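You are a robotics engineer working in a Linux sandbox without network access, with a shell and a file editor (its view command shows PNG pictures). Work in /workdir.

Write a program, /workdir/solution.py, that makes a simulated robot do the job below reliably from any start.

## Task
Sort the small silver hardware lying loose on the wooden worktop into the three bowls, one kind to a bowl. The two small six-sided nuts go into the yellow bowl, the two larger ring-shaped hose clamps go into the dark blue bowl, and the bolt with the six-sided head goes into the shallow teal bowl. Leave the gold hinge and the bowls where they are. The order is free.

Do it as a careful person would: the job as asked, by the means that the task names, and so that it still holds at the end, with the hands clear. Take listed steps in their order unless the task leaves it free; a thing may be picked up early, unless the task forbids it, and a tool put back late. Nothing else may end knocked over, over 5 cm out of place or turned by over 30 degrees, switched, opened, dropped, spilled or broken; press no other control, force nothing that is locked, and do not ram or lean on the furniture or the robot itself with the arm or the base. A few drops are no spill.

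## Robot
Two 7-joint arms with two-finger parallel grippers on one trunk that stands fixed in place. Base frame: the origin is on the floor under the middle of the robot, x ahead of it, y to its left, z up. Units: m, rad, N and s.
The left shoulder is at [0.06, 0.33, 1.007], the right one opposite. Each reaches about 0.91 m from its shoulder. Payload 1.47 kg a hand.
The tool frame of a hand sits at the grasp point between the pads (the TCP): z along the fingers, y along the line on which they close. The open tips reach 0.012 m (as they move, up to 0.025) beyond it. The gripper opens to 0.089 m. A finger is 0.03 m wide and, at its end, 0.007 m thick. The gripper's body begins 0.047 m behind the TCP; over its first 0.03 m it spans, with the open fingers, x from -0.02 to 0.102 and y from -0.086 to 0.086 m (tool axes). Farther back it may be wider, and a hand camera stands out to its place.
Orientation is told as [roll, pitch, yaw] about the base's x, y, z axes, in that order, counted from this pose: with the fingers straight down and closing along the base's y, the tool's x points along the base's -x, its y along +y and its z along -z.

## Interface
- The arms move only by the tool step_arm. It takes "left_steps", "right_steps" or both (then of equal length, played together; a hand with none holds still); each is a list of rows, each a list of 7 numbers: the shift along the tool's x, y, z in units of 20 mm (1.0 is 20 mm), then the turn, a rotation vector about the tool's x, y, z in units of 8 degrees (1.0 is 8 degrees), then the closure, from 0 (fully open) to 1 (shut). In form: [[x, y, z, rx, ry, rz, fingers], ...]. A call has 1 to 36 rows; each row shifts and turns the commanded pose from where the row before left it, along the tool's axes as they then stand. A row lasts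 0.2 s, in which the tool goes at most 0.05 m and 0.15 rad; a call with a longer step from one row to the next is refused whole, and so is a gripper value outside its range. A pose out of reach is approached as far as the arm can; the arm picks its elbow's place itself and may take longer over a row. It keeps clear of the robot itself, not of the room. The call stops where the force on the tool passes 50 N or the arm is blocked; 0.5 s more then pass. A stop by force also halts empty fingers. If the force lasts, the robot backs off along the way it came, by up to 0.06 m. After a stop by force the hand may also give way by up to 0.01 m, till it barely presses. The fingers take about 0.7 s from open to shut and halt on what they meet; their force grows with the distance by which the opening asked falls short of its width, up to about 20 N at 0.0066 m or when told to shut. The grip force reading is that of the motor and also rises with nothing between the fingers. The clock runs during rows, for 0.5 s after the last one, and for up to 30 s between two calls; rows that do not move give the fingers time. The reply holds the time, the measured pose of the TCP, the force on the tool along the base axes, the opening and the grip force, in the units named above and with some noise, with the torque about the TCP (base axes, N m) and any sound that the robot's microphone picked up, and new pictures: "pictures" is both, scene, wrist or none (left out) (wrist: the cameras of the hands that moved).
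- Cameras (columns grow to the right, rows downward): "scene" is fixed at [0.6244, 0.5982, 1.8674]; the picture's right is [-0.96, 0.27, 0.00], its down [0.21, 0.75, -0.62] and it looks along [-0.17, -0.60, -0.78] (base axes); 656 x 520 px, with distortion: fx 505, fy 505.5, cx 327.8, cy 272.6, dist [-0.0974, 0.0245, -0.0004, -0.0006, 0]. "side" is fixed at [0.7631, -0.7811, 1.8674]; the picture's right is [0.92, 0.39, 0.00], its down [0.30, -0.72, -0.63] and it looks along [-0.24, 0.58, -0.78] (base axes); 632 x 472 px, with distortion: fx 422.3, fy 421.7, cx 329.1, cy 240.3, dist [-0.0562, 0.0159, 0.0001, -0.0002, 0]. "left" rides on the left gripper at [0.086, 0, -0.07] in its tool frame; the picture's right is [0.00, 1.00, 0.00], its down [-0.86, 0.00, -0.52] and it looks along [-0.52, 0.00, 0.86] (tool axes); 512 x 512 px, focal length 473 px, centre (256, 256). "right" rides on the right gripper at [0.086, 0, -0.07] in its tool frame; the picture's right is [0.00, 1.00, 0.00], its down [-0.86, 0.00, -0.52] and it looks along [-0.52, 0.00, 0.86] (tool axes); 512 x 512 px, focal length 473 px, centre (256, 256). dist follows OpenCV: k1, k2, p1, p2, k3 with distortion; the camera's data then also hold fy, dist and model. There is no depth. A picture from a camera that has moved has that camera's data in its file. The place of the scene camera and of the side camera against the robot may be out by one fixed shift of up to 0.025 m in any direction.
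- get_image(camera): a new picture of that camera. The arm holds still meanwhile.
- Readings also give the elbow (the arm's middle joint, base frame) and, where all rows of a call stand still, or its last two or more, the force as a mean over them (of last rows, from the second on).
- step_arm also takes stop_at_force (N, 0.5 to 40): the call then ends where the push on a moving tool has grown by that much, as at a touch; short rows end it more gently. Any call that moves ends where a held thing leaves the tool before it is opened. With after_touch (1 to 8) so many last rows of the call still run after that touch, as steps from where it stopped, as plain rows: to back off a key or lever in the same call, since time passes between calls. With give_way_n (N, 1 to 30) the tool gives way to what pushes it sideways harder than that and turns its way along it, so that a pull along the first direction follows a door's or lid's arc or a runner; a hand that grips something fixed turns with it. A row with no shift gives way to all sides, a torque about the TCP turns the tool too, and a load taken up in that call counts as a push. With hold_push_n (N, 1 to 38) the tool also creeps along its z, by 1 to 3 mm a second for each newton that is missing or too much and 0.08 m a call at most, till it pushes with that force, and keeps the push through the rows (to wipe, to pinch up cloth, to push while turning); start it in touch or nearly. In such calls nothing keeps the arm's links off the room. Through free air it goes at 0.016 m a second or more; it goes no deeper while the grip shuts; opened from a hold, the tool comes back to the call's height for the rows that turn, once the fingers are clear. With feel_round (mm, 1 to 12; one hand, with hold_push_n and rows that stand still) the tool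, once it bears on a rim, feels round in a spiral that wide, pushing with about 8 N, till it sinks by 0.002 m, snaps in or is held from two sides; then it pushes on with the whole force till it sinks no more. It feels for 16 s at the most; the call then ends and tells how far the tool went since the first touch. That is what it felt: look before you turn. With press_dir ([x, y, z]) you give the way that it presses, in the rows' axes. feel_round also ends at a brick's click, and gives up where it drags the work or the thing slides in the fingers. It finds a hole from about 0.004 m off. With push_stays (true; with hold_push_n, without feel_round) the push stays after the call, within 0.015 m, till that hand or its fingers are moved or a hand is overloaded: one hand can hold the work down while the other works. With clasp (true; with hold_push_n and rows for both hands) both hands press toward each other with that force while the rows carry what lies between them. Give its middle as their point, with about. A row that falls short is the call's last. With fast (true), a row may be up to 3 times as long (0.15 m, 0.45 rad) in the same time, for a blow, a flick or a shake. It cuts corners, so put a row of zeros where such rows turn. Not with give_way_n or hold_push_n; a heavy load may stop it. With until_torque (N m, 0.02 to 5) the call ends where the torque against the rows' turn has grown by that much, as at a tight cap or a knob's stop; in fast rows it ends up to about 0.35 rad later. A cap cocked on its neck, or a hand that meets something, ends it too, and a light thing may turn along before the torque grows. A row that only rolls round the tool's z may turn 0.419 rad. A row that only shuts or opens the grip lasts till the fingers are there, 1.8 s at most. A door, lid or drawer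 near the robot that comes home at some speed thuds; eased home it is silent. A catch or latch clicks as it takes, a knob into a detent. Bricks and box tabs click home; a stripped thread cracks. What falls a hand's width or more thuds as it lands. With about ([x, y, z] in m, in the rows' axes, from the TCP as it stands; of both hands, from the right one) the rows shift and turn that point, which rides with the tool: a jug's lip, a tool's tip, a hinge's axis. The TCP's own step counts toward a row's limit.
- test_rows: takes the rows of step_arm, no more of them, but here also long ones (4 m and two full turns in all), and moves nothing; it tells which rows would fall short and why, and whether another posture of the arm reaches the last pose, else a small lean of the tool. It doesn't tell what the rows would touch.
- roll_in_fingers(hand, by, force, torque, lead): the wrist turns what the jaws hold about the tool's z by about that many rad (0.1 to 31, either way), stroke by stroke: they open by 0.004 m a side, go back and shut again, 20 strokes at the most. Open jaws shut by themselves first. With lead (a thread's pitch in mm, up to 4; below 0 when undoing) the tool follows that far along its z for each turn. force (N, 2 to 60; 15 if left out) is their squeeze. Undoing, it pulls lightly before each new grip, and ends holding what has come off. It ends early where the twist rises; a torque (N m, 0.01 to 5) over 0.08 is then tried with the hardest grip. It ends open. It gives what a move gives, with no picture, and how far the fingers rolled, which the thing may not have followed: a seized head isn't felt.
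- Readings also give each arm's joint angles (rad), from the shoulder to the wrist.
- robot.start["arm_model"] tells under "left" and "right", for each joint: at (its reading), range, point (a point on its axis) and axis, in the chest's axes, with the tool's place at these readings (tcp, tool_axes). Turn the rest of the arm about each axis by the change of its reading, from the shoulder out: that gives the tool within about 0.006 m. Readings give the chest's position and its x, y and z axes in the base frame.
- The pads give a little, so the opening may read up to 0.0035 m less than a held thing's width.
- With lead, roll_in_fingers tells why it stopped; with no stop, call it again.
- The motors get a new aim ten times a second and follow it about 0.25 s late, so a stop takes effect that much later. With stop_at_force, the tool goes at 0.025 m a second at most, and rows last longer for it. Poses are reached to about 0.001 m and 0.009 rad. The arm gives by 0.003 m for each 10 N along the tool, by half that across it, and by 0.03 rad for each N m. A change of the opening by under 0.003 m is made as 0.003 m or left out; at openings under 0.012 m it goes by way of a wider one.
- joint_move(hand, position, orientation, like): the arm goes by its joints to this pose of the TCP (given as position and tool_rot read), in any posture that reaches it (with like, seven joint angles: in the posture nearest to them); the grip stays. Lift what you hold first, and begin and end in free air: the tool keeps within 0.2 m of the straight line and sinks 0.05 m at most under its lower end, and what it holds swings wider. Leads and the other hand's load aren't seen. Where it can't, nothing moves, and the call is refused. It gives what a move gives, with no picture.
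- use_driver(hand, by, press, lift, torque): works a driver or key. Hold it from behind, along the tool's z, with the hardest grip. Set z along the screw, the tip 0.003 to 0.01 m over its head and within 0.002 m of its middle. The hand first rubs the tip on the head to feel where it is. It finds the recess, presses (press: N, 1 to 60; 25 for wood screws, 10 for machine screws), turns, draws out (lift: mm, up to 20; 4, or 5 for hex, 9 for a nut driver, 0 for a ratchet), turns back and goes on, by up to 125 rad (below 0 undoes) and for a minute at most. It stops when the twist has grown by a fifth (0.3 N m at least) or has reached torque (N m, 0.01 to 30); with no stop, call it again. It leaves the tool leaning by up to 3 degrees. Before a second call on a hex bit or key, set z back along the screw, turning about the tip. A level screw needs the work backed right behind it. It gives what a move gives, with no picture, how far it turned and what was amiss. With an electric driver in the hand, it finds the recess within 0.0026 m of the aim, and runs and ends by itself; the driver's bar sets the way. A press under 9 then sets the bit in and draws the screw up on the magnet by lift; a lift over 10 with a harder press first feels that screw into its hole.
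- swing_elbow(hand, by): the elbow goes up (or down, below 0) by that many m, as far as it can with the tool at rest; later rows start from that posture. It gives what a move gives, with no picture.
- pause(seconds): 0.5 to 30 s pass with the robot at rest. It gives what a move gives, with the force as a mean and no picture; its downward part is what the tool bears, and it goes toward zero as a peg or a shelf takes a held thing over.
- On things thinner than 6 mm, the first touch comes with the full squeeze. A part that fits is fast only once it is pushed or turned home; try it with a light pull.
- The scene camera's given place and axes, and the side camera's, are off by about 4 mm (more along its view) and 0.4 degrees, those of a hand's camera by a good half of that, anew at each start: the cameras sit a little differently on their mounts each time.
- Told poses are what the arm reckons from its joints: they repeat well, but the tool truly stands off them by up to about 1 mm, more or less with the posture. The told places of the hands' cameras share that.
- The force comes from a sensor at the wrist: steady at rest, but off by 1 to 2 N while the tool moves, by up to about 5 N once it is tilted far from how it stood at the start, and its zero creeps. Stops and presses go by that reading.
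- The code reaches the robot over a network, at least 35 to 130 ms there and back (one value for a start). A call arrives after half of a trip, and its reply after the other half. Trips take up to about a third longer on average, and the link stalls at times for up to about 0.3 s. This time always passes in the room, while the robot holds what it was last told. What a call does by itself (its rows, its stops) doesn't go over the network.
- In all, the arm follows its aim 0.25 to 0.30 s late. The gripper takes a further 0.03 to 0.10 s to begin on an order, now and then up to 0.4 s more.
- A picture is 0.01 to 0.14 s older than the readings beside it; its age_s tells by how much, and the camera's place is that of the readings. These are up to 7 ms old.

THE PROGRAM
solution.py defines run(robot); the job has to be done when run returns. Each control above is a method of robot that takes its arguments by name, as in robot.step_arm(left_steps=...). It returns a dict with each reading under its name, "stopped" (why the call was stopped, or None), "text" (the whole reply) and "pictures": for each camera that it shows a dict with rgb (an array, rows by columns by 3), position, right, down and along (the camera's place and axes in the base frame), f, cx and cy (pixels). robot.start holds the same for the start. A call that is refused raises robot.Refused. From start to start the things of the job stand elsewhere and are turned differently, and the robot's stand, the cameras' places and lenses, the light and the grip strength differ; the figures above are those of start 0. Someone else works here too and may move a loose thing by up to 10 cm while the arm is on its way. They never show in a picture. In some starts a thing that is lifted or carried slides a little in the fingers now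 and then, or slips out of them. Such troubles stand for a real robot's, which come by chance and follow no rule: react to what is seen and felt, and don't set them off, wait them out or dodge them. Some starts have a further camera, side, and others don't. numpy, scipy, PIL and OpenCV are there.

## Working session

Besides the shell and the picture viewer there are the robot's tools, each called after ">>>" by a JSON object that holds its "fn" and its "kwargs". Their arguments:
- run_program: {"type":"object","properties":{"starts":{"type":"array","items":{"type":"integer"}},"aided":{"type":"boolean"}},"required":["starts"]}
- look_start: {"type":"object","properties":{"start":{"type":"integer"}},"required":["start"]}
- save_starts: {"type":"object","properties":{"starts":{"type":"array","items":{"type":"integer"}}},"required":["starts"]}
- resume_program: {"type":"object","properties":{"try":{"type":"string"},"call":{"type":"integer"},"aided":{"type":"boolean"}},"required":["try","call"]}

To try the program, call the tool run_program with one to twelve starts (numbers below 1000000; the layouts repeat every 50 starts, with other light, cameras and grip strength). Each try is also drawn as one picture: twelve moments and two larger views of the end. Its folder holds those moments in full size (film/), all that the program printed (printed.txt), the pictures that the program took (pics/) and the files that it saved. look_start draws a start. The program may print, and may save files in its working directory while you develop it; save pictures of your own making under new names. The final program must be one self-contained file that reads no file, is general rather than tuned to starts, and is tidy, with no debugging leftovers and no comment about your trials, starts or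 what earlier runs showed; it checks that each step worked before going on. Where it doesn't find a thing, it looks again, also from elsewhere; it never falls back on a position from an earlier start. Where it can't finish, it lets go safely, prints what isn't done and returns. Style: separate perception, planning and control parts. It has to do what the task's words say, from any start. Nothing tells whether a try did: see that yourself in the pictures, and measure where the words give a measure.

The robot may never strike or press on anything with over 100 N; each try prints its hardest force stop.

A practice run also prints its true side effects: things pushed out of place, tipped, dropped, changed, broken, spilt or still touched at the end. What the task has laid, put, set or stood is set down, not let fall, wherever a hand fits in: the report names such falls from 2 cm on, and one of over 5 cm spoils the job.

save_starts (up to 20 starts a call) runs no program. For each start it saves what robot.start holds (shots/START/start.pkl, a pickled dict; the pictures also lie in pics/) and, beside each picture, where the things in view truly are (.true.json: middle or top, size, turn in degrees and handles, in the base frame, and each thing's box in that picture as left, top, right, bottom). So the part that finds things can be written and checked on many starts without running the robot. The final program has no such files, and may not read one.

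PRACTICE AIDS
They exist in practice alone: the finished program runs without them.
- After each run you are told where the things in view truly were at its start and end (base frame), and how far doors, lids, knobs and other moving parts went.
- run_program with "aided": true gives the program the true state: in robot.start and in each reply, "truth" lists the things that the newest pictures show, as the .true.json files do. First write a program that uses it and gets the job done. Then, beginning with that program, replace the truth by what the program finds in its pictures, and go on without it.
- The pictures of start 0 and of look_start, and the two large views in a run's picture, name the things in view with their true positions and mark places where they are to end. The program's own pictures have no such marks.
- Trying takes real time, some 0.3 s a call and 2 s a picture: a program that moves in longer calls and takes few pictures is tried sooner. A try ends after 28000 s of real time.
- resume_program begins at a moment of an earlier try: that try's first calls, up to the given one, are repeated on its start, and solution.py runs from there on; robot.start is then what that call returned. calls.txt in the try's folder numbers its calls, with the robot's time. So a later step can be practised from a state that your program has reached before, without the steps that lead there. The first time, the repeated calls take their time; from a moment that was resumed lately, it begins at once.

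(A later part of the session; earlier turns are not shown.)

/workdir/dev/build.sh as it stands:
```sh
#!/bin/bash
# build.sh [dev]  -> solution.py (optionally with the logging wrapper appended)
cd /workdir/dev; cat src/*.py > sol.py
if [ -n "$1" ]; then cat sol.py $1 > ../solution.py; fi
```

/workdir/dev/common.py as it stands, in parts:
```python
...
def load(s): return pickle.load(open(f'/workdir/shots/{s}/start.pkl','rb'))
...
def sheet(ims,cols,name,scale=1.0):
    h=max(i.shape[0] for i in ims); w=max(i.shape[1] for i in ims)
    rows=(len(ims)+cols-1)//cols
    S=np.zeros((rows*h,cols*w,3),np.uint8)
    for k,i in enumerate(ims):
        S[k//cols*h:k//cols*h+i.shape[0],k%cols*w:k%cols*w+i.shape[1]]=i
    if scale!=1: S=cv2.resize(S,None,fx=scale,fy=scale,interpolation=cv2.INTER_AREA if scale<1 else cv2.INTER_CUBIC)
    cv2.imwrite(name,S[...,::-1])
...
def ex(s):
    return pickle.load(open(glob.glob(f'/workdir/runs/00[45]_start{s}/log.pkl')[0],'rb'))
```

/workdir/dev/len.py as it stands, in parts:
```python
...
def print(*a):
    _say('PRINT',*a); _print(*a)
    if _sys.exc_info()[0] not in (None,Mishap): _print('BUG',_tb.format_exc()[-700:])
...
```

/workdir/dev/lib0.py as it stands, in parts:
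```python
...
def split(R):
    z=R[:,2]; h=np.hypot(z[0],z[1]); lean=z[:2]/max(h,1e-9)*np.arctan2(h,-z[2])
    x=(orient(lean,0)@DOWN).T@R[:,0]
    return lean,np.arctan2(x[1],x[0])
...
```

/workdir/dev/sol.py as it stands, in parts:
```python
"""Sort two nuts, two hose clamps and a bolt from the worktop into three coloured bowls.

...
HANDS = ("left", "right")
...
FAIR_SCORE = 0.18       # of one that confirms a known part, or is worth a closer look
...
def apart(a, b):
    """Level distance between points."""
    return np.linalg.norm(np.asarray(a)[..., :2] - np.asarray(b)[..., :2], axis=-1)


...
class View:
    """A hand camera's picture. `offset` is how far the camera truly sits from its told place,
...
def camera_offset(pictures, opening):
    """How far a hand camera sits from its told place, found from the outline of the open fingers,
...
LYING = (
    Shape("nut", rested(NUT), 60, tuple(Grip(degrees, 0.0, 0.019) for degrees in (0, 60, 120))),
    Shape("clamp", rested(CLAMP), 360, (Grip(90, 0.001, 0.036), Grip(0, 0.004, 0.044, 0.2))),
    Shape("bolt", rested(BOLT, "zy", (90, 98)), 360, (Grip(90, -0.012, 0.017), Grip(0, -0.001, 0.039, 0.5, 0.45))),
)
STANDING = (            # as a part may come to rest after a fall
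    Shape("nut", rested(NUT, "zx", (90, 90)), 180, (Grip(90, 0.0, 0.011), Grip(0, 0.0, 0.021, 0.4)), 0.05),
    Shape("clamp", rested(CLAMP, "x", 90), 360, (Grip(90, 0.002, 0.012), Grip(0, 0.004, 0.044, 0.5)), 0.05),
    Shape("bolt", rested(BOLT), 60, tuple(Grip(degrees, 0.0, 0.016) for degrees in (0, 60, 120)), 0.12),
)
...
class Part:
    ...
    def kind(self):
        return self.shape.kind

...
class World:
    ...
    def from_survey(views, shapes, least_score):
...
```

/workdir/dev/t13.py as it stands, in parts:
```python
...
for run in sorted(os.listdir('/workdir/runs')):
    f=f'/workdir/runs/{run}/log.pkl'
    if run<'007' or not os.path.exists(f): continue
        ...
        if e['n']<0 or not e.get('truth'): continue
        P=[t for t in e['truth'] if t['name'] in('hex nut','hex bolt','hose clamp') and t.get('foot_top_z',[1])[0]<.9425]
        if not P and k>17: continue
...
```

View /workdir/dev/a.png

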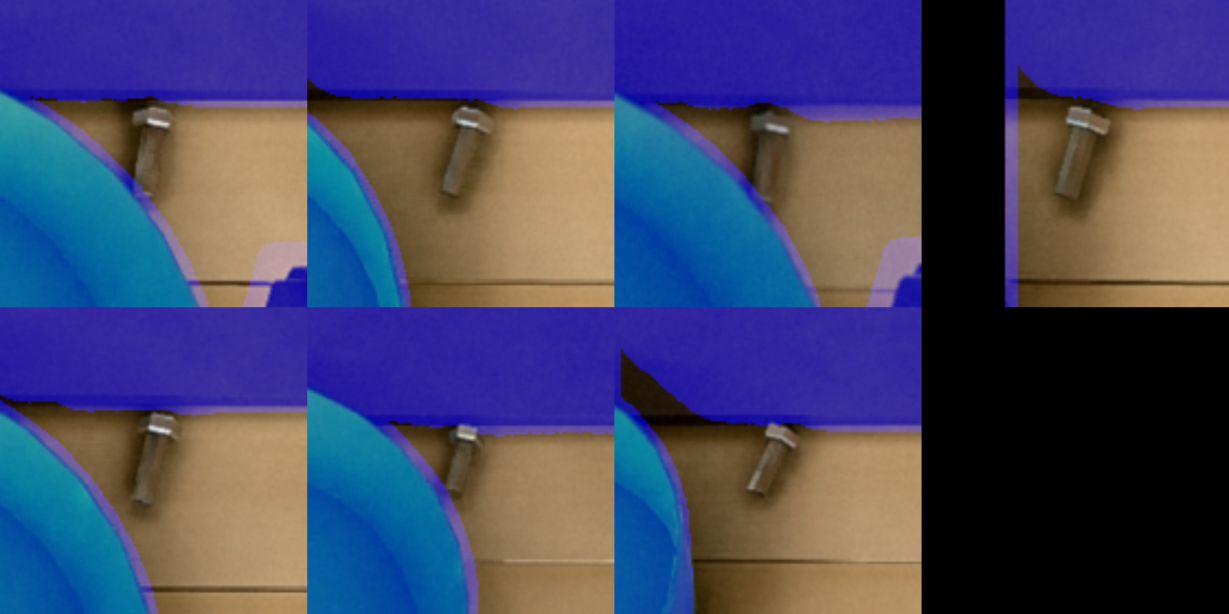

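```bash
cd /workdir/dev; cat > t15.py <<'E'
from common import *
from sol import *
import sys,os
runs=[r for r in sorted(os.listdir('/workdir/runs')) if r>='010' and os.path.exists(f'/workdir/runs/{r}/log.pkl')][int(sys.argv[1])::2]
for run in runs:
    S=[e for e in pickle.load(open(f'/workdir/runs/{run}/log.pkl','rb')) if e['n']>=0 and 'survey' in e['tag']][:18]
    T={tuple(t['centre'][:2]):t['name'].split()[-1] for e in S for t in e['truth'] or [] if t['name'] in('hex nut','hex bolt','hose clamp')}
    off={h:camera_offset([e['pic'] for e in S if e['cam']==h],.0888) for h in HANDS}
    W=World.from_survey([View(e['pic'],off[e['cam']],.0888) for e in S],LYING+STANDING,FAIR_SCORE)
    ok=[p for p in W.parts if any(apart(p.at,c)<.015 and k==p.kind for c,k in T.items())]
    print(run[:3]+run[9:],len(ok),round(min(p.score for p in ok),2),[(p.kind[0]+str((LYING+STANDING).index(p.shape)),p.at[:2].round(2).tolist(),round(float(p.score),2)) for p in W.parts if p not in ok],flush=True)
E
export OMP_NUM_THREADS=1 OPENBLAS_NUM_THREADS=1; (python t15.py 0 > /tmp/a0 2>&1 &  python t15.py 1 > /tmp/a1 2>&1; wait); sort /tmp/a0 /tmp/a1 | sed "s/'//g; s/, /,/g" | cut -c1-200
```

```text
01010 5 0.61 [(b2,[0.79,0.27],0.23),(b2,[0.8,0.25],0.21),(b2,[1.08,0.65],0.19),(b2,[1.04,0.65],0.19)]
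0103 5 0.51 [(b2,[0.6,0.55],0.21),(b2,[0.95,0.85],0.18)]
0104 5 0.64 [(c4,[1.01,0.54],0.23),(b2,[0.6,0.55],0.19)]
0105 5 0.68 [(b2,[0.72,0.74],0.21)]
0106 5 0.7 [(b2,[0.99,0.42],0.23)]
0107 5 0.48 []
0108 5 0.56 [(b2,[0.79,0.54],0.22),(b2,[0.96,0.66],0.19),(b2,[1.01,0.87],0.19)]
0109 5 0.39 [(b2,[1.0,0.86],0.19),(b2,[0.41,0.44],0.18)]
01111 5 0.53 [(b2,[0.78,0.22],0.23),(b2,[0.87,0.39],0.23),(b2,[0.89,0.38],0.21),(b2,[0.94,0.71],0.21)]
01112 5 0.58 []
01113 5 0.58 [(b2,[0.82,0.64],0.2)]
01114 5 0.64 [(n0,[0.9,0.51],0.2)]
01115 5 0.65 [(b2,[0.9,0.58],0.19),(b2,[0.82,0.64],0.18)]
01116 5 0.52 [(b2,[0.87,0.64],0.19)]
01117 5 0.61 [(b2,[0.5,0.55],0.27),(c4,[0.61,0.55],0.26)]
01118 5 0.63 [(b2,[0.94,0.77],0.22),(b2,[1.0,0.87],0.22)]
01119 5 0.59 [(b2,[0.96,0.84],0.2),(n3,[0.6,0.54],0.19),(c4,[0.85,0.54],0.18)]
01250 5 0.64 [(b2,[0.94,0.77],0.23),(b2,[0.41,0.44],0.21)]
01251 5 0.65 [(n3,[0.9,-0.29],0.2)]
01252 5 0.55 [(b2,[0.41,0.44],0.22),(b2,[0.96,0.55],0.2),(b2,[0.94,0.76],0.18)]
01253 5 0.54 [(b2,[0.5,0.54],0.22),(b2,[1.02,0.54],0.19)]
01254 5 0.64 [(b2,[0.89,-0.29],0.25),(b2,[0.6,0.55],0.22)]
01255 5 0.63 [(b2,[0.82,0.64],0.26),(c4,[0.77,0.27],0.19)]
01350 5 0.6 [(b2,[0.94,0.76],0.19),(b2,[0.89,0.34],0.19)]
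01356 5 0.65 [(b2,[0.99,-0.29],0.19)]
01357 5 0.52 []
01358 5 0.6 []
01359 5 0.36 [(b2,[0.94,0.76],0.19)]
01360 5 0.62 [(b2,[0.41,0.64],0.18)]
01461 5 0.52 [(b2,[0.72,0.49],0.19),(b2,[0.94,0.72],0.18)]
01462 5 0.59 [(n0,[0.9,0.54],0.22)]
01463 5 0.66 []
01466 5 0.54 []
015100 5 0.67 [(b2,[0.9,0.35],0.25),(b2,[0.9,-0.37],0.23),(b2,[0.41,0.44],0.19),(b2,[0.96,0.66],0.18)]
015101 5 0.64 [(b2,[0.41,0.39],0.21),(b2,[0.96,0.51],0.18)]
015102 5 0.66 [(b2,[0.9,0.37],0.21),(c1,[0.9,-0.34],0.19)]
01564 5 0.55 [(b2,[0.9,0.52],0.23),(n0,[0.89,-0.21],0.2)]
01565 5 0.62 [(b2,[0.9,-0.14],0.24),(b2,[0.9,0.58],0.19)]
01567 5 0.69 [(c4,[0.61,0.54],0.35),(n3,[0.5,0.54],0.27),(c4,[1.06,0.55],0.22),(c4,[1.02,0.55],0.21)]
01568 5 0.62 []
01569 5 0.66 [(c4,[0.85,0.55],0.23),(b2,[0.95,0.84],0.23),(c4,[0.8,0.55],0.23),(n3,[0.59,0.55],0.22),(b2,[0.41,0.55],0.19),(b2,[0.46,0.55],0.18)]
016107 5 0.52 [(b2,[0.95,0.64],0.19)]
016108 5 0.57 [(n0,[0.89,-0.23],0.18)]
016111 5 0.55 [(b2,[0.41,0.39],0.19)]
016113 5 0.63 [(n0,[0.89,-0.23],0.21),(c4,[1.04,0.64],0.21)]
016117 5 0.58 [(c4,[1.03,0.55],0.28),(c4,[0.61,0.55],0.24)]
01660 5 0.64 [(b2,[0.82,0.64],0.18)]
```

```bash
cd /workdir/dev; ./build.sh; cp sol.py ../solution.py; awk 'length>120{print FILENAME":"FNR": "length}' sol.py; grep -n "truth\|open(\|pickle" ../solution.py; md5sum ../solution.py
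```

```text
195e8d5ffa014a4c5fb207ab0265a9f5  ../solution.py
```

>>> {"fn": "run_program", "kwargs": {"starts": [20,21,22,23,24,25,26,27,28,29]}}

```text
start 20: the program ran to its end; ended at 274 s after 144 calls; force stops 0; side effects: none; picture: runs/017_start20/film.png
truly, at the start (base frame, m): hex nut middle [0.636, 0.133, 0.945], turned 104.0 degrees; dog bowl middle [0.48, -0.109, 0.975], turned -173.0 degrees; hex nut middle [0.565, -0.611, 0.945], turned 27.0 degrees; hose clamp middle [0.69, 0.0, 0.946], turned -75.0 degrees; dog bowl middle [0.486, -0.41, 0.975], turned 146.0 degrees; hose clamp middle [0.636, -0.585, 0.946], turned 107.0 degrees; hex bolt middle [0.734, -0.635, 0.949], turned 155.0 degrees; water pan middle [0.76, -0.233, 0.968], turned -90.0 degrees
truly, at the end (base frame, m): hex nut middle [0.457, -0.085, 0.949], turned 103.0 degrees; dog bowl middle [0.48, -0.109, 0.975], turned -173.0 degrees; hex nut middle [0.512, -0.099, 0.949], turned 57.0 degrees; hose clamp middle [0.452, -0.403, 0.95], turned -100.0 degrees; dog bowl middle [0.486, -0.41, 0.975], turned 146.0 degrees; hose clamp middle [0.515, -0.418, 0.95], turned 169.0 degrees; hex bolt middle [0.756, -0.233, 0.953], turned -174.0 degrees; water pan middle [0.76, -0.233, 0.968], turned -90.0 degrees
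Done: all parts lie in their bowls.

start 21: the program ran to its end; ended at 292 s after 150 calls; force stops 0; side effects: none; picture: runs/017_start21/film.png
truly, at the start (base frame, m): hex nut middle [0.652, -0.026, 0.945], turned 59.0 degrees; dog bowl middle [0.487, -0.127, 0.975], turned -175.0 degrees; hex nut middle [0.579, -0.54, 0.945], turned 25.0 degrees; hose clamp middle [0.808, 0.231, 0.946], turned -27.0 degrees; dog bowl middle [0.514, -0.347, 0.975], turned 90.0 degrees; hose clamp middle [0.694, -0.465, 0.946], turned 85.0 degrees; hex bolt middle [0.782, -0.533, 0.949], turned 162.0 degrees; water pan middle [0.76, -0.217, 0.968], turned -90.0 degrees
truly, at the end (base frame, m): hex nut middle [0.513, -0.151, 0.949], turned 44.0 degrees; dog bowl middle [0.487, -0.127, 0.975], turned -175.0 degrees; hex nut middle [0.455, -0.136, 0.949], turned 56.0 degrees; hose clamp middle [0.549, -0.383, 0.95], turned -56.0 degrees; dog bowl middle [0.514, -0.347, 0.975], turned 90.0 degrees; hose clamp middle [0.503, -0.344, 0.95], turned 179.0 degrees; hex bolt middle [0.756, -0.219, 0.953], turned -169.0 degrees; water pan middle [0.76, -0.217, 0.968], turned -90.0 degrees
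Done: all parts lie in their bowls.

start 22: the program ran to its end; ended at 320 s after 158 calls; force stops 0; side effects: none; picture: runs/017_start22/film.png
truly, at the start (base frame, m): hex nut middle [0.702, 0.382, 0.945], turned -19.0 degrees; dog bowl middle [0.506, 0.094, 0.975], turned 85.0 degrees; hex nut middle [0.533, -0.402, 0.945], turned 164.0 degrees; hose clamp middle [0.697, 0.207, 0.946], turned -101.0 degrees; dog bowl middle [0.474, -0.158, 0.975], turned -102.0 degrees; hose clamp middle [0.468, -0.412, 0.946], turned 152.0 degrees; hex bolt middle [0.771, -0.171, 0.949], turned 171.0 degrees; water pan middle [0.76, -0.02, 0.968], turned -90.0 degrees
truly, at the end (base frame, m): hex nut middle [0.539, 0.087, 0.949], turned -58.0 degrees; dog bowl middle [0.506, 0.094, 0.975], turned 85.0 degrees; hex nut middle [0.483, 0.072, 0.949], turned -167.0 degrees; hose clamp middle [0.512, -0.148, 0.95], turned 5.0 degrees; dog bowl middle [0.474, -0.158, 0.975], turned -102.0 degrees; hose clamp middle [0.457, -0.175, 0.95], turned -136.0 degrees; hex bolt middle [0.758, -0.014, 0.953], turned 112.0 degrees; water pan middle [0.76, -0.02, 0.968], turned -90.0 degrees; line spool middle [0.71, -0.59, 0.951], turned -90.0 degrees
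Mishap: the nut is not where it was.
Done: all parts lie in their bowls.

start 23: the program ran to its end; ended at 358 s after 175 calls; force stops 0; side effects: none; picture: runs/017_start23/film.png
truly, at the start (base frame, m): hex nut middle [0.556, 0.16, 0.945], turned 68.0 degrees; dog bowl middle [0.492, 0.022, 0.975], turned 84.0 degrees; hex nut middle [0.598, -0.207, 0.945], turned 77.0 degrees; hose clamp middle [0.784, 0.091, 0.946], turned 85.0 degrees; dog bowl middle [0.461, -0.232, 0.975], turned -176.0 degrees; hose clamp middle [0.794, -0.472, 0.946], turned 77.0 degrees; hex bolt middle [0.631, -0.499, 0.949], turned -55.0 degrees; water pan middle [0.76, -0.078, 0.968], turned -90.0 degrees
truly, at the end (base frame, m): hex nut middle [0.514, 0.001, 0.949], turned -66.0 degrees; dog bowl middle [0.492, 0.022, 0.975], turned 84.0 degrees; hex nut middle [0.468, -0.001, 0.949], turned 130.0 degrees; hose clamp middle [0.453, -0.262, 0.95], turned 53.0 degrees; dog bowl middle [0.461, -0.232, 0.975], turned -176.0 degrees; hose clamp middle [0.492, -0.221, 0.95], turned 104.0 degrees; hex bolt middle [0.766, -0.074, 0.953], turned 22.0 degrees; water pan middle [0.76, -0.078, 0.968], turned -90.0 degrees
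Mishap: the part slipped out of the left hand.
Mishap: the part slipped out of the left hand.
Done: all parts lie in their bowls.

start 24: the program ran to its end; ended at 325 s after 156 calls; force stops 0; side effects: none; picture: runs/017_start24/film.png
truly, at the start (base frame, m): hex nut middle [0.586, 0.279, 0.945], turned -154.0 degrees; dog bowl middle [0.516, 0.147, 0.975], turned -179.0 degrees; hex nut middle [0.645, -0.341, 0.945], turned 80.0 degrees; hose clamp middle [0.456, 0.292, 0.946], turned 173.0 degrees; dog bowl middle [0.521, -0.15, 0.975], turned -85.0 degrees; hose clamp middle [0.872, -0.35, 0.946], turned -11.0 degrees; hex bolt middle [0.792, -0.157, 0.949], turned -52.0 degrees; water pan middle [0.76, 0.008, 0.968], turned -90.0 degrees
truly, at the end (base frame, m): hex nut middle [0.547, 0.141, 0.949], turned 129.0 degrees; dog bowl middle [0.516, 0.147, 0.975], turned -179.0 degrees; hex nut middle [0.494, 0.125, 0.949], turned 137.0 degrees; hose clamp middle [0.544, -0.171, 0.95], turned 43.0 degrees; dog bowl middle [0.521, -0.15, 0.975], turned -85.0 degrees; hose clamp middle [0.533, -0.105, 0.95], turned 76.0 degrees; hex bolt middle [0.763, 0.005, 0.953], turned -65.0 degrees; water pan middle [0.76, 0.008, 0.968], turned -90.0 degrees; line spool middle [0.71, -0.49, 0.951], turned -90.0 degrees
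Done: all parts lie in their bowls.

start 25: the program ran to its end; ended at 359 s after 183 calls; force stops 0; side effects: none; picture: runs/017_start25/film.png
truly, at the start (base frame, m): hex nut middle [0.445, 0.4, 0.945], turned 78.0 degrees; dog bowl middle [0.53, 0.147, 0.975], turned 0.0 degrees; hex nut middle [0.706, -0.145, 0.945], turned 1.0 degrees; hose clamp middle [0.728, 0.206, 0.946], turned -164.0 degrees; dog bowl middle [0.474, -0.087, 0.975], turned -104.0 degrees; hose clamp middle [0.615, -0.459, 0.946], turned -146.0 degrees; hex bolt middle [0.854, -0.387, 0.949], turned -24.0 degrees; water pan middle [0.76, 0.037, 0.968], turned -90.0 degrees
truly, at the end (base frame, m): hex nut middle [0.563, 0.139, 0.949], turned 69.0 degrees; dog bowl middle [0.53, 0.147, 0.975], turned 0.0 degrees; hex nut middle [0.508, 0.122, 0.949], turned 135.0 degrees; hose clamp middle [0.462, -0.128, 0.95], turned 170.0 degrees; dog bowl middle [0.474, -0.087, 0.975], turned -104.0 degrees; hose clamp middle [0.479, -0.082, 0.95], turned -59.0 degrees; hex bolt middle [0.764, 0.04, 0.951], turned 35.0 degrees; water pan middle [0.76, 0.037, 0.968], turned -90.0 degrees; line spool middle [0.71, -0.49, 0.951], turned -90.0 degrees
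Mishap: the part slipped out of the right hand.
Mishap: the part slipped out of the right hand.
Done: all parts lie in their bowls.

start 26: the program ran to its end; ended at 280 s after 146 calls; force stops 0; side effects: none; picture: runs/017_start26/film.png
truly, at the start (base frame, m): hex nut middle [0.753, 0.304, 0.945], turned 54.0 degrees; dog bowl middle [0.572, 0.055, 0.975], turned -89.0 degrees; hex nut middle [0.768, -0.418, 0.945], turned -141.0 degrees; hose clamp middle [0.724, 0.366, 0.946], turned -55.0 degrees; dog bowl middle [0.556, -0.225, 0.975], turned -4.0 degrees; hose clamp middle [0.712, -0.169, 0.946], turned -52.0 degrees; hex bolt middle [0.85, -0.133, 0.949], turned 126.0 degrees; water pan middle [0.86, 0.035, 0.968], turned -90.0 degrees
truly, at the end (base frame, m): hex nut middle [0.596, 0.031, 0.949], turned 38.0 degrees; dog bowl middle [0.572, 0.055, 0.975], turned -89.0 degrees; hex nut middle [0.594, 0.077, 0.949], turned -113.0 degrees; hose clamp middle [0.543, -0.273, 0.95], turned -103.0 degrees; dog bowl middle [0.556, -0.225, 0.975], turned -4.0 degrees; hose clamp middle [0.588, -0.219, 0.95], turned -78.0 degrees; hex bolt middle [0.822, 0.029, 0.953], turned 113.0 degrees; water pan middle [0.86, 0.035, 0.968], turned -90.0 degrees
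Done: all parts lie in their bowls.

start 27: the program ran to its end; ended at 280 s after 146 calls; force stops 0; side effects: none; picture: runs/017_start27/film.png
truly, at the start (base frame, m): hex nut middle [0.545, 0.253, 0.945], turned -15.0 degrees; dog bowl middle [0.469, 0.08, 0.975], turned 0.0 degrees; hex nut middle [0.425, -0.443, 0.945], turned -154.0 degrees; hose clamp middle [0.473, 0.358, 0.946], turned 139.0 degrees; dog bowl middle [0.469, -0.14, 0.975], turned -90.0 degrees; hose clamp middle [0.699, -0.382, 0.946], turned -133.0 degrees; hex bolt middle [0.633, -0.426, 0.949], turned -9.0 degrees; water pan middle [0.699, -0.03, 0.968], turned -90.0 degrees
truly, at the end (base frame, m): hex nut middle [0.495, 0.056, 0.949], turned -62.0 degrees; dog bowl middle [0.469, 0.08, 0.975], turned 0.0 degrees; hex nut middle [0.448, 0.055, 0.949], turned -105.0 degrees; hose clamp middle [0.492, -0.161, 0.95], turned 132.0 degrees; dog bowl middle [0.469, -0.14, 0.975], turned -90.0 degrees; hose clamp middle [0.434, -0.129, 0.95], turned 156.0 degrees; hex bolt middle [0.703, -0.028, 0.953], turned 24.0 degrees; water pan middle [0.699, -0.03, 0.968], turned -90.0 degrees
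Done: all parts lie in their bowls.

start 28: the program ran to its end; ended at 279 s after 152 calls; force stops 0; side effects: none; picture: runs/017_start28/film.png
truly, at the start (base frame, m): hex nut middle [0.543, 0.112, 0.945], turned -41.0 degrees; dog bowl middle [0.53, -0.024, 0.975], turned 0.0 degrees; hex nut middle [0.766, -0.485, 0.945], turned 42.0 degrees; hose clamp middle [0.476, 0.238, 0.946], turned 145.0 degrees; dog bowl middle [0.465, -0.251, 0.975], turned 169.0 degrees; hose clamp middle [0.546, -0.51, 0.946], turned -31.0 degrees; hex bolt middle [0.803, -0.3, 0.949], turned -2.0 degrees; water pan middle [0.76, -0.134, 0.968], turned -90.0 degrees
truly, at the end (base frame, m): hex nut middle [0.496, -0.033, 0.949], turned -139.0 degrees; dog bowl middle [0.53, -0.024, 0.975], turned 0.0 degrees; hex nut middle [0.554, -0.001, 0.949], turned 63.0 degrees; hose clamp middle [0.432, -0.258, 0.95], turned 100.0 degrees; dog bowl middle [0.465, -0.251, 0.975], turned 169.0 degrees; hose clamp middle [0.498, -0.243, 0.95], turned 11.0 degrees; hex bolt middle [0.762, -0.131, 0.953], turned 16.0 degrees; water pan middle [0.76, -0.134, 0.968], turned -90.0 degrees
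Done: all parts lie in their bowls.

start 29: the program ran to its end; ended at 264 s after 144 calls; force stops 0; side effects: none; picture: runs/017_start29/film.png
truly, at the start (base frame, m): hex nut middle [0.633, 0.329, 0.945], turned 151.0 degrees; dog bowl middle [0.46, 0.069, 0.975], turned -98.0 degrees; hex nut middle [0.714, -0.498, 0.945], turned -147.0 degrees; hose clamp middle [0.52, 0.295, 0.946], turned 131.0 degrees; dog bowl middle [0.53, -0.211, 0.975], turned -90.0 degrees; hose clamp middle [0.749, -0.441, 0.946], turned 126.0 degrees; hex bolt middle [0.639, -0.408, 0.949], turned 103.0 degrees; water pan middle [0.76, -0.101, 0.968], turned -90.0 degrees
truly, at the end (base frame, m): hex nut middle [0.446, 0.084, 0.949], turned 117.0 degrees; dog bowl middle [0.46, 0.069, 0.975], turned -98.0 degrees; hex nut middle [0.492, 0.079, 0.949], turned -69.0 degrees; hose clamp middle [0.555, -0.237, 0.95], turned 131.0 degrees; dog bowl middle [0.53, -0.211, 0.975], turned -90.0 degrees; hose clamp middle [0.497, -0.202, 0.95], turned 173.0 degrees; hex bolt middle [0.753, -0.105, 0.953], turned -161.0 degrees; water pan middle [0.76, -0.101, 0.968], turned -90.0 degrees; line spool middle [0.71, -0.59, 0.951], turned -90.0 degrees
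Done: all parts lie in their bowls.
```

```bash
cd /workdir; ls runs/017_start22 runs/017_start22/film; python -c "
from PIL import Image
print(Image.open('runs/017_start22/film.png').size)"
```

```text
runs/017_start22:
calls.txt
film
film.png
pics
printed.txt
solution.py

runs/017_start22/film:
00_0s.png
01_18s.png
02_36s.png
03_65s.png
04_85s.png
05_110s.png
06_132s.png
07_172s.png
08_203s.png
09_228s.png
10_274s.png
11_320s.png
(1280, 1000)
```

View /workdir/runs/017_start22/film.png

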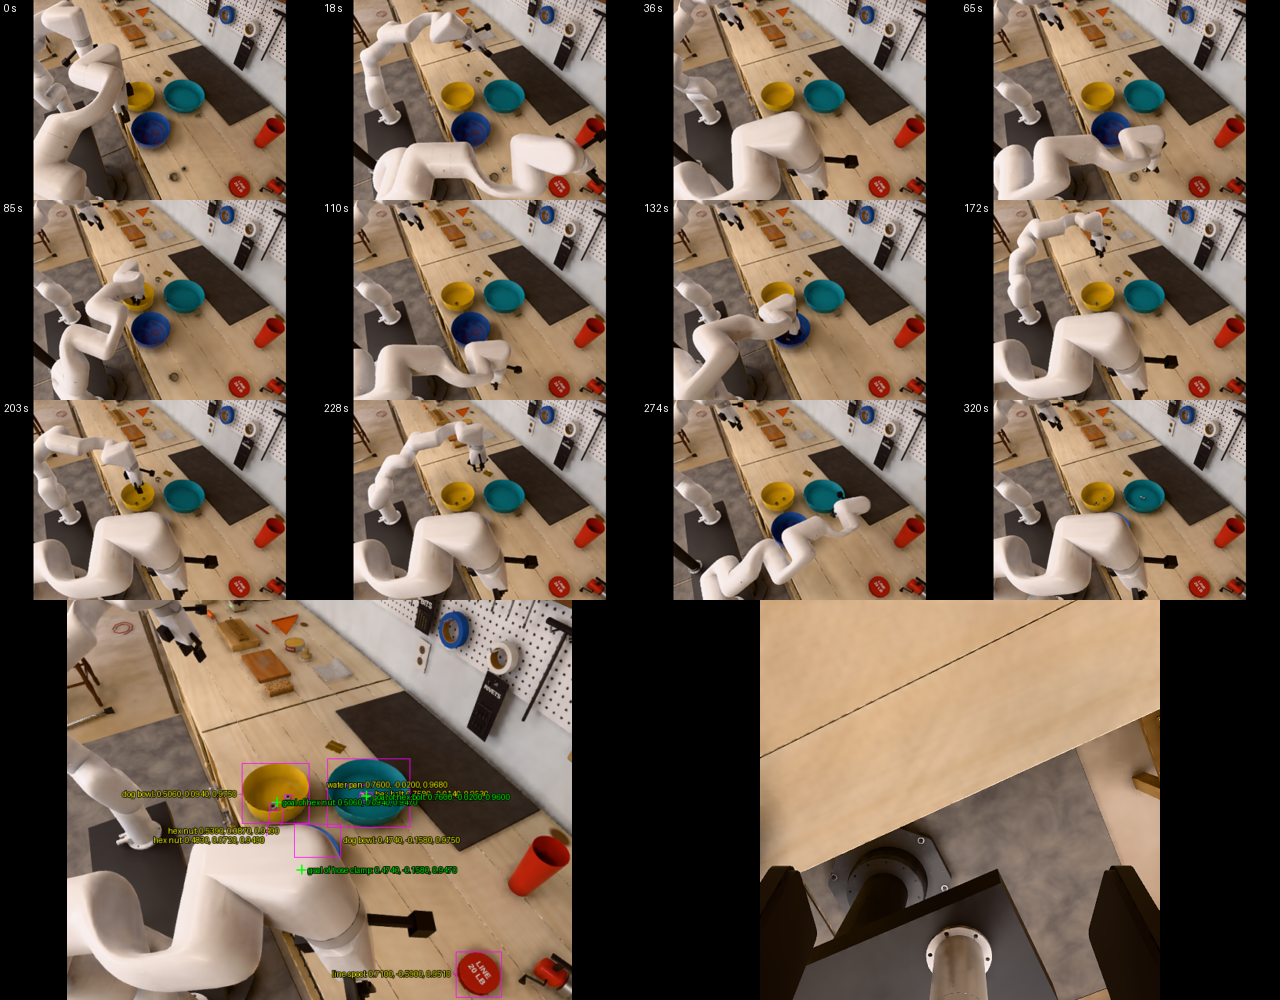

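```bash
cd /workdir/dev; cat > ends.py <<'E'
from common import *
import sys,glob,cv2,numpy as np
ims=[]
for run in sorted(glob.glob(f'/workdir/runs/{sys.argv[1]}_start*')):
    P=sorted(p for p in glob.glob(run+'/pics/*.png') if 'left' in p or 'right' in p)[-3:]
    for p in P:
        im=cv2.imread(p)[...,::-1].copy(); cv2.putText(im,run.split('start')[1]+' '+p.split('/')[-1][:3],(5,35),0,1.2,(255,255,255),3); ims.append(im)
sheet(ims,6,'a.png',.55)
E
python ends.py 017; ls ../runs/017_start22/pics | grep png | tr '\n' ' '; sed -n '72,100p' ../runs/017_start22/calls.txt | cut -c1-110
```

```text
000_left.png 000_right.png 000_scene.png 000_side.png 005_left.png 006_right.png 009_left.png 010_right.png 012_left.png 013_right.png 015_left.png 017_right.png 019_left.png 020_right.png 023_left.png 024_right.png 026_left.png 027_right.png 030_left.png 031_right.png 033_left.png 034_right.png 041_right.png 044_right.png 054_right.png 059_right.png 065_right.png 068_right.png 071_right.png 080_right.png 085_right.png 091_right.png 095_left.png 099_left.png 102_left.png 104_left.png 107_left.png 110_left.png 118_left.png 123_left.png 129_left.png 131_left.png 135_left.png 143_left.png 148_left.png 153_left.png 158_right.png 161_right.png 169_right.png 174_right.png 179_right.png 181_right.png 184_right.png 186_right.png 72 134.6 s step_arm
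73 135.9 s step_arm
74 136.0 s get_image
75 146.5 s step_arm
76 151.2 s step_arm
77 151.3 s get_image
78 152.9 s step_arm
79 155.8 s step_arm
80 155.9 s get_image
81 158.2 s step_arm
82 160.3 s step_arm
83 160.4 s get_image
84 163.0 s step_arm
85 163.1 s get_image
86 172.4 s step_arm
87 172.6 s get_image
88 174.2 s step_arm
89 177.0 s step_arm
90 177.2 s get_image
91 179.6 s step_arm
92 181.8 s step_arm
93 182.6 s step_arm
94 184.1 s step_arm
95 186.1 s step_arm
96 190.4 s step_arm
97 190.6 s get_image
98 192.6 s step_arm
99 196.4 s step_arm
100 198.1 s step_arm
```

View /workdir/dev/a.png

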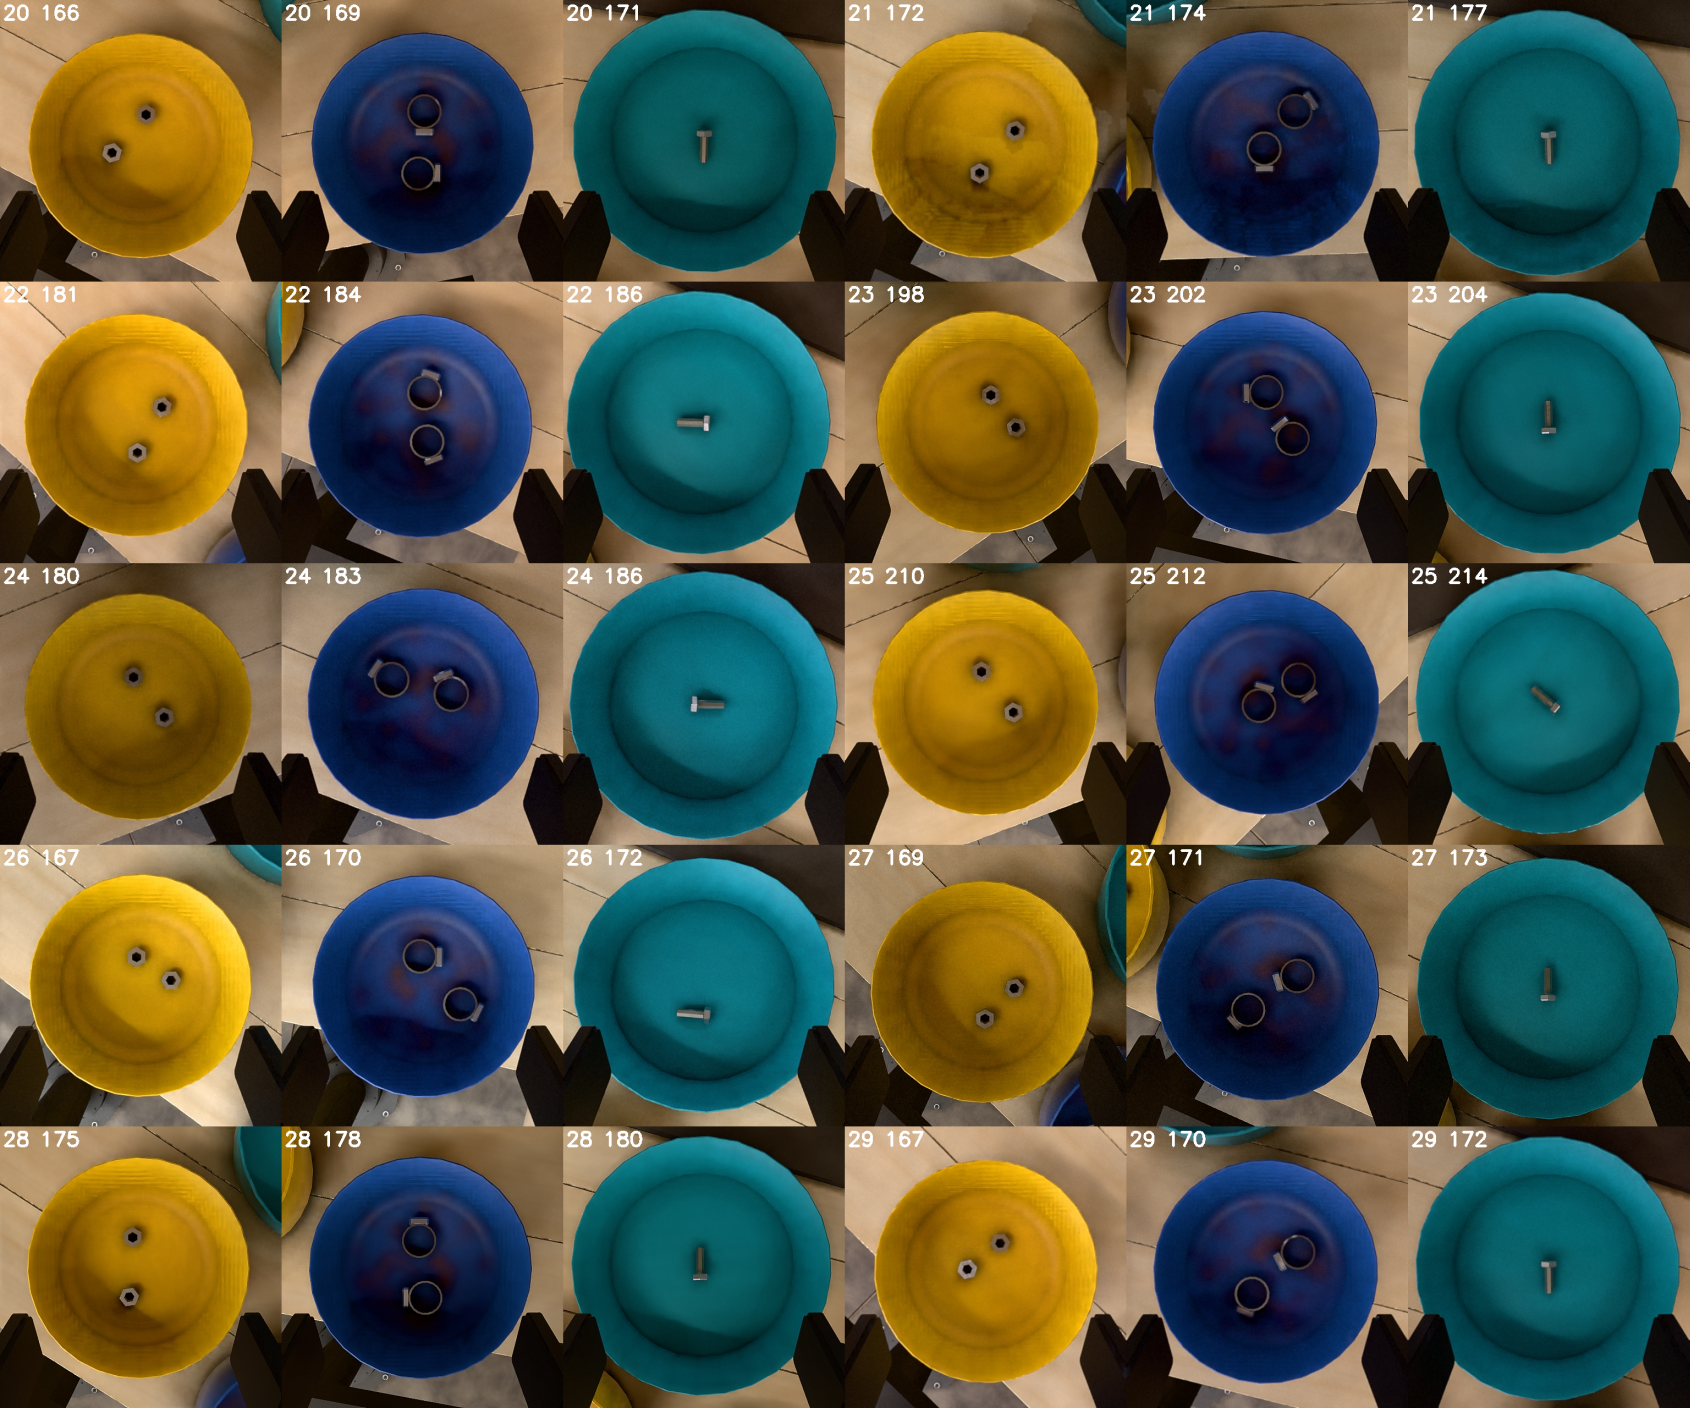

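```bash
cd /workdir/dev; cat > pics.py <<'E'
from common import *
import sys,glob,cv2
ims=[]
for n in sys.argv[2:]:
    p=glob.glob(f'/workdir/runs/{sys.argv[1]}/pics/{int(n):03d}_*.png')[0]
    im=cv2.imread(p)[...,::-1].copy(); cv2.putText(im,n,(5,35),0,1.2,(255,255,255),3); ims.append(im)
sheet(ims,3,'a.png',.9)
E
python pics.py 017_start22 95 99 102 104 107 110
```

```text
(no output)
```

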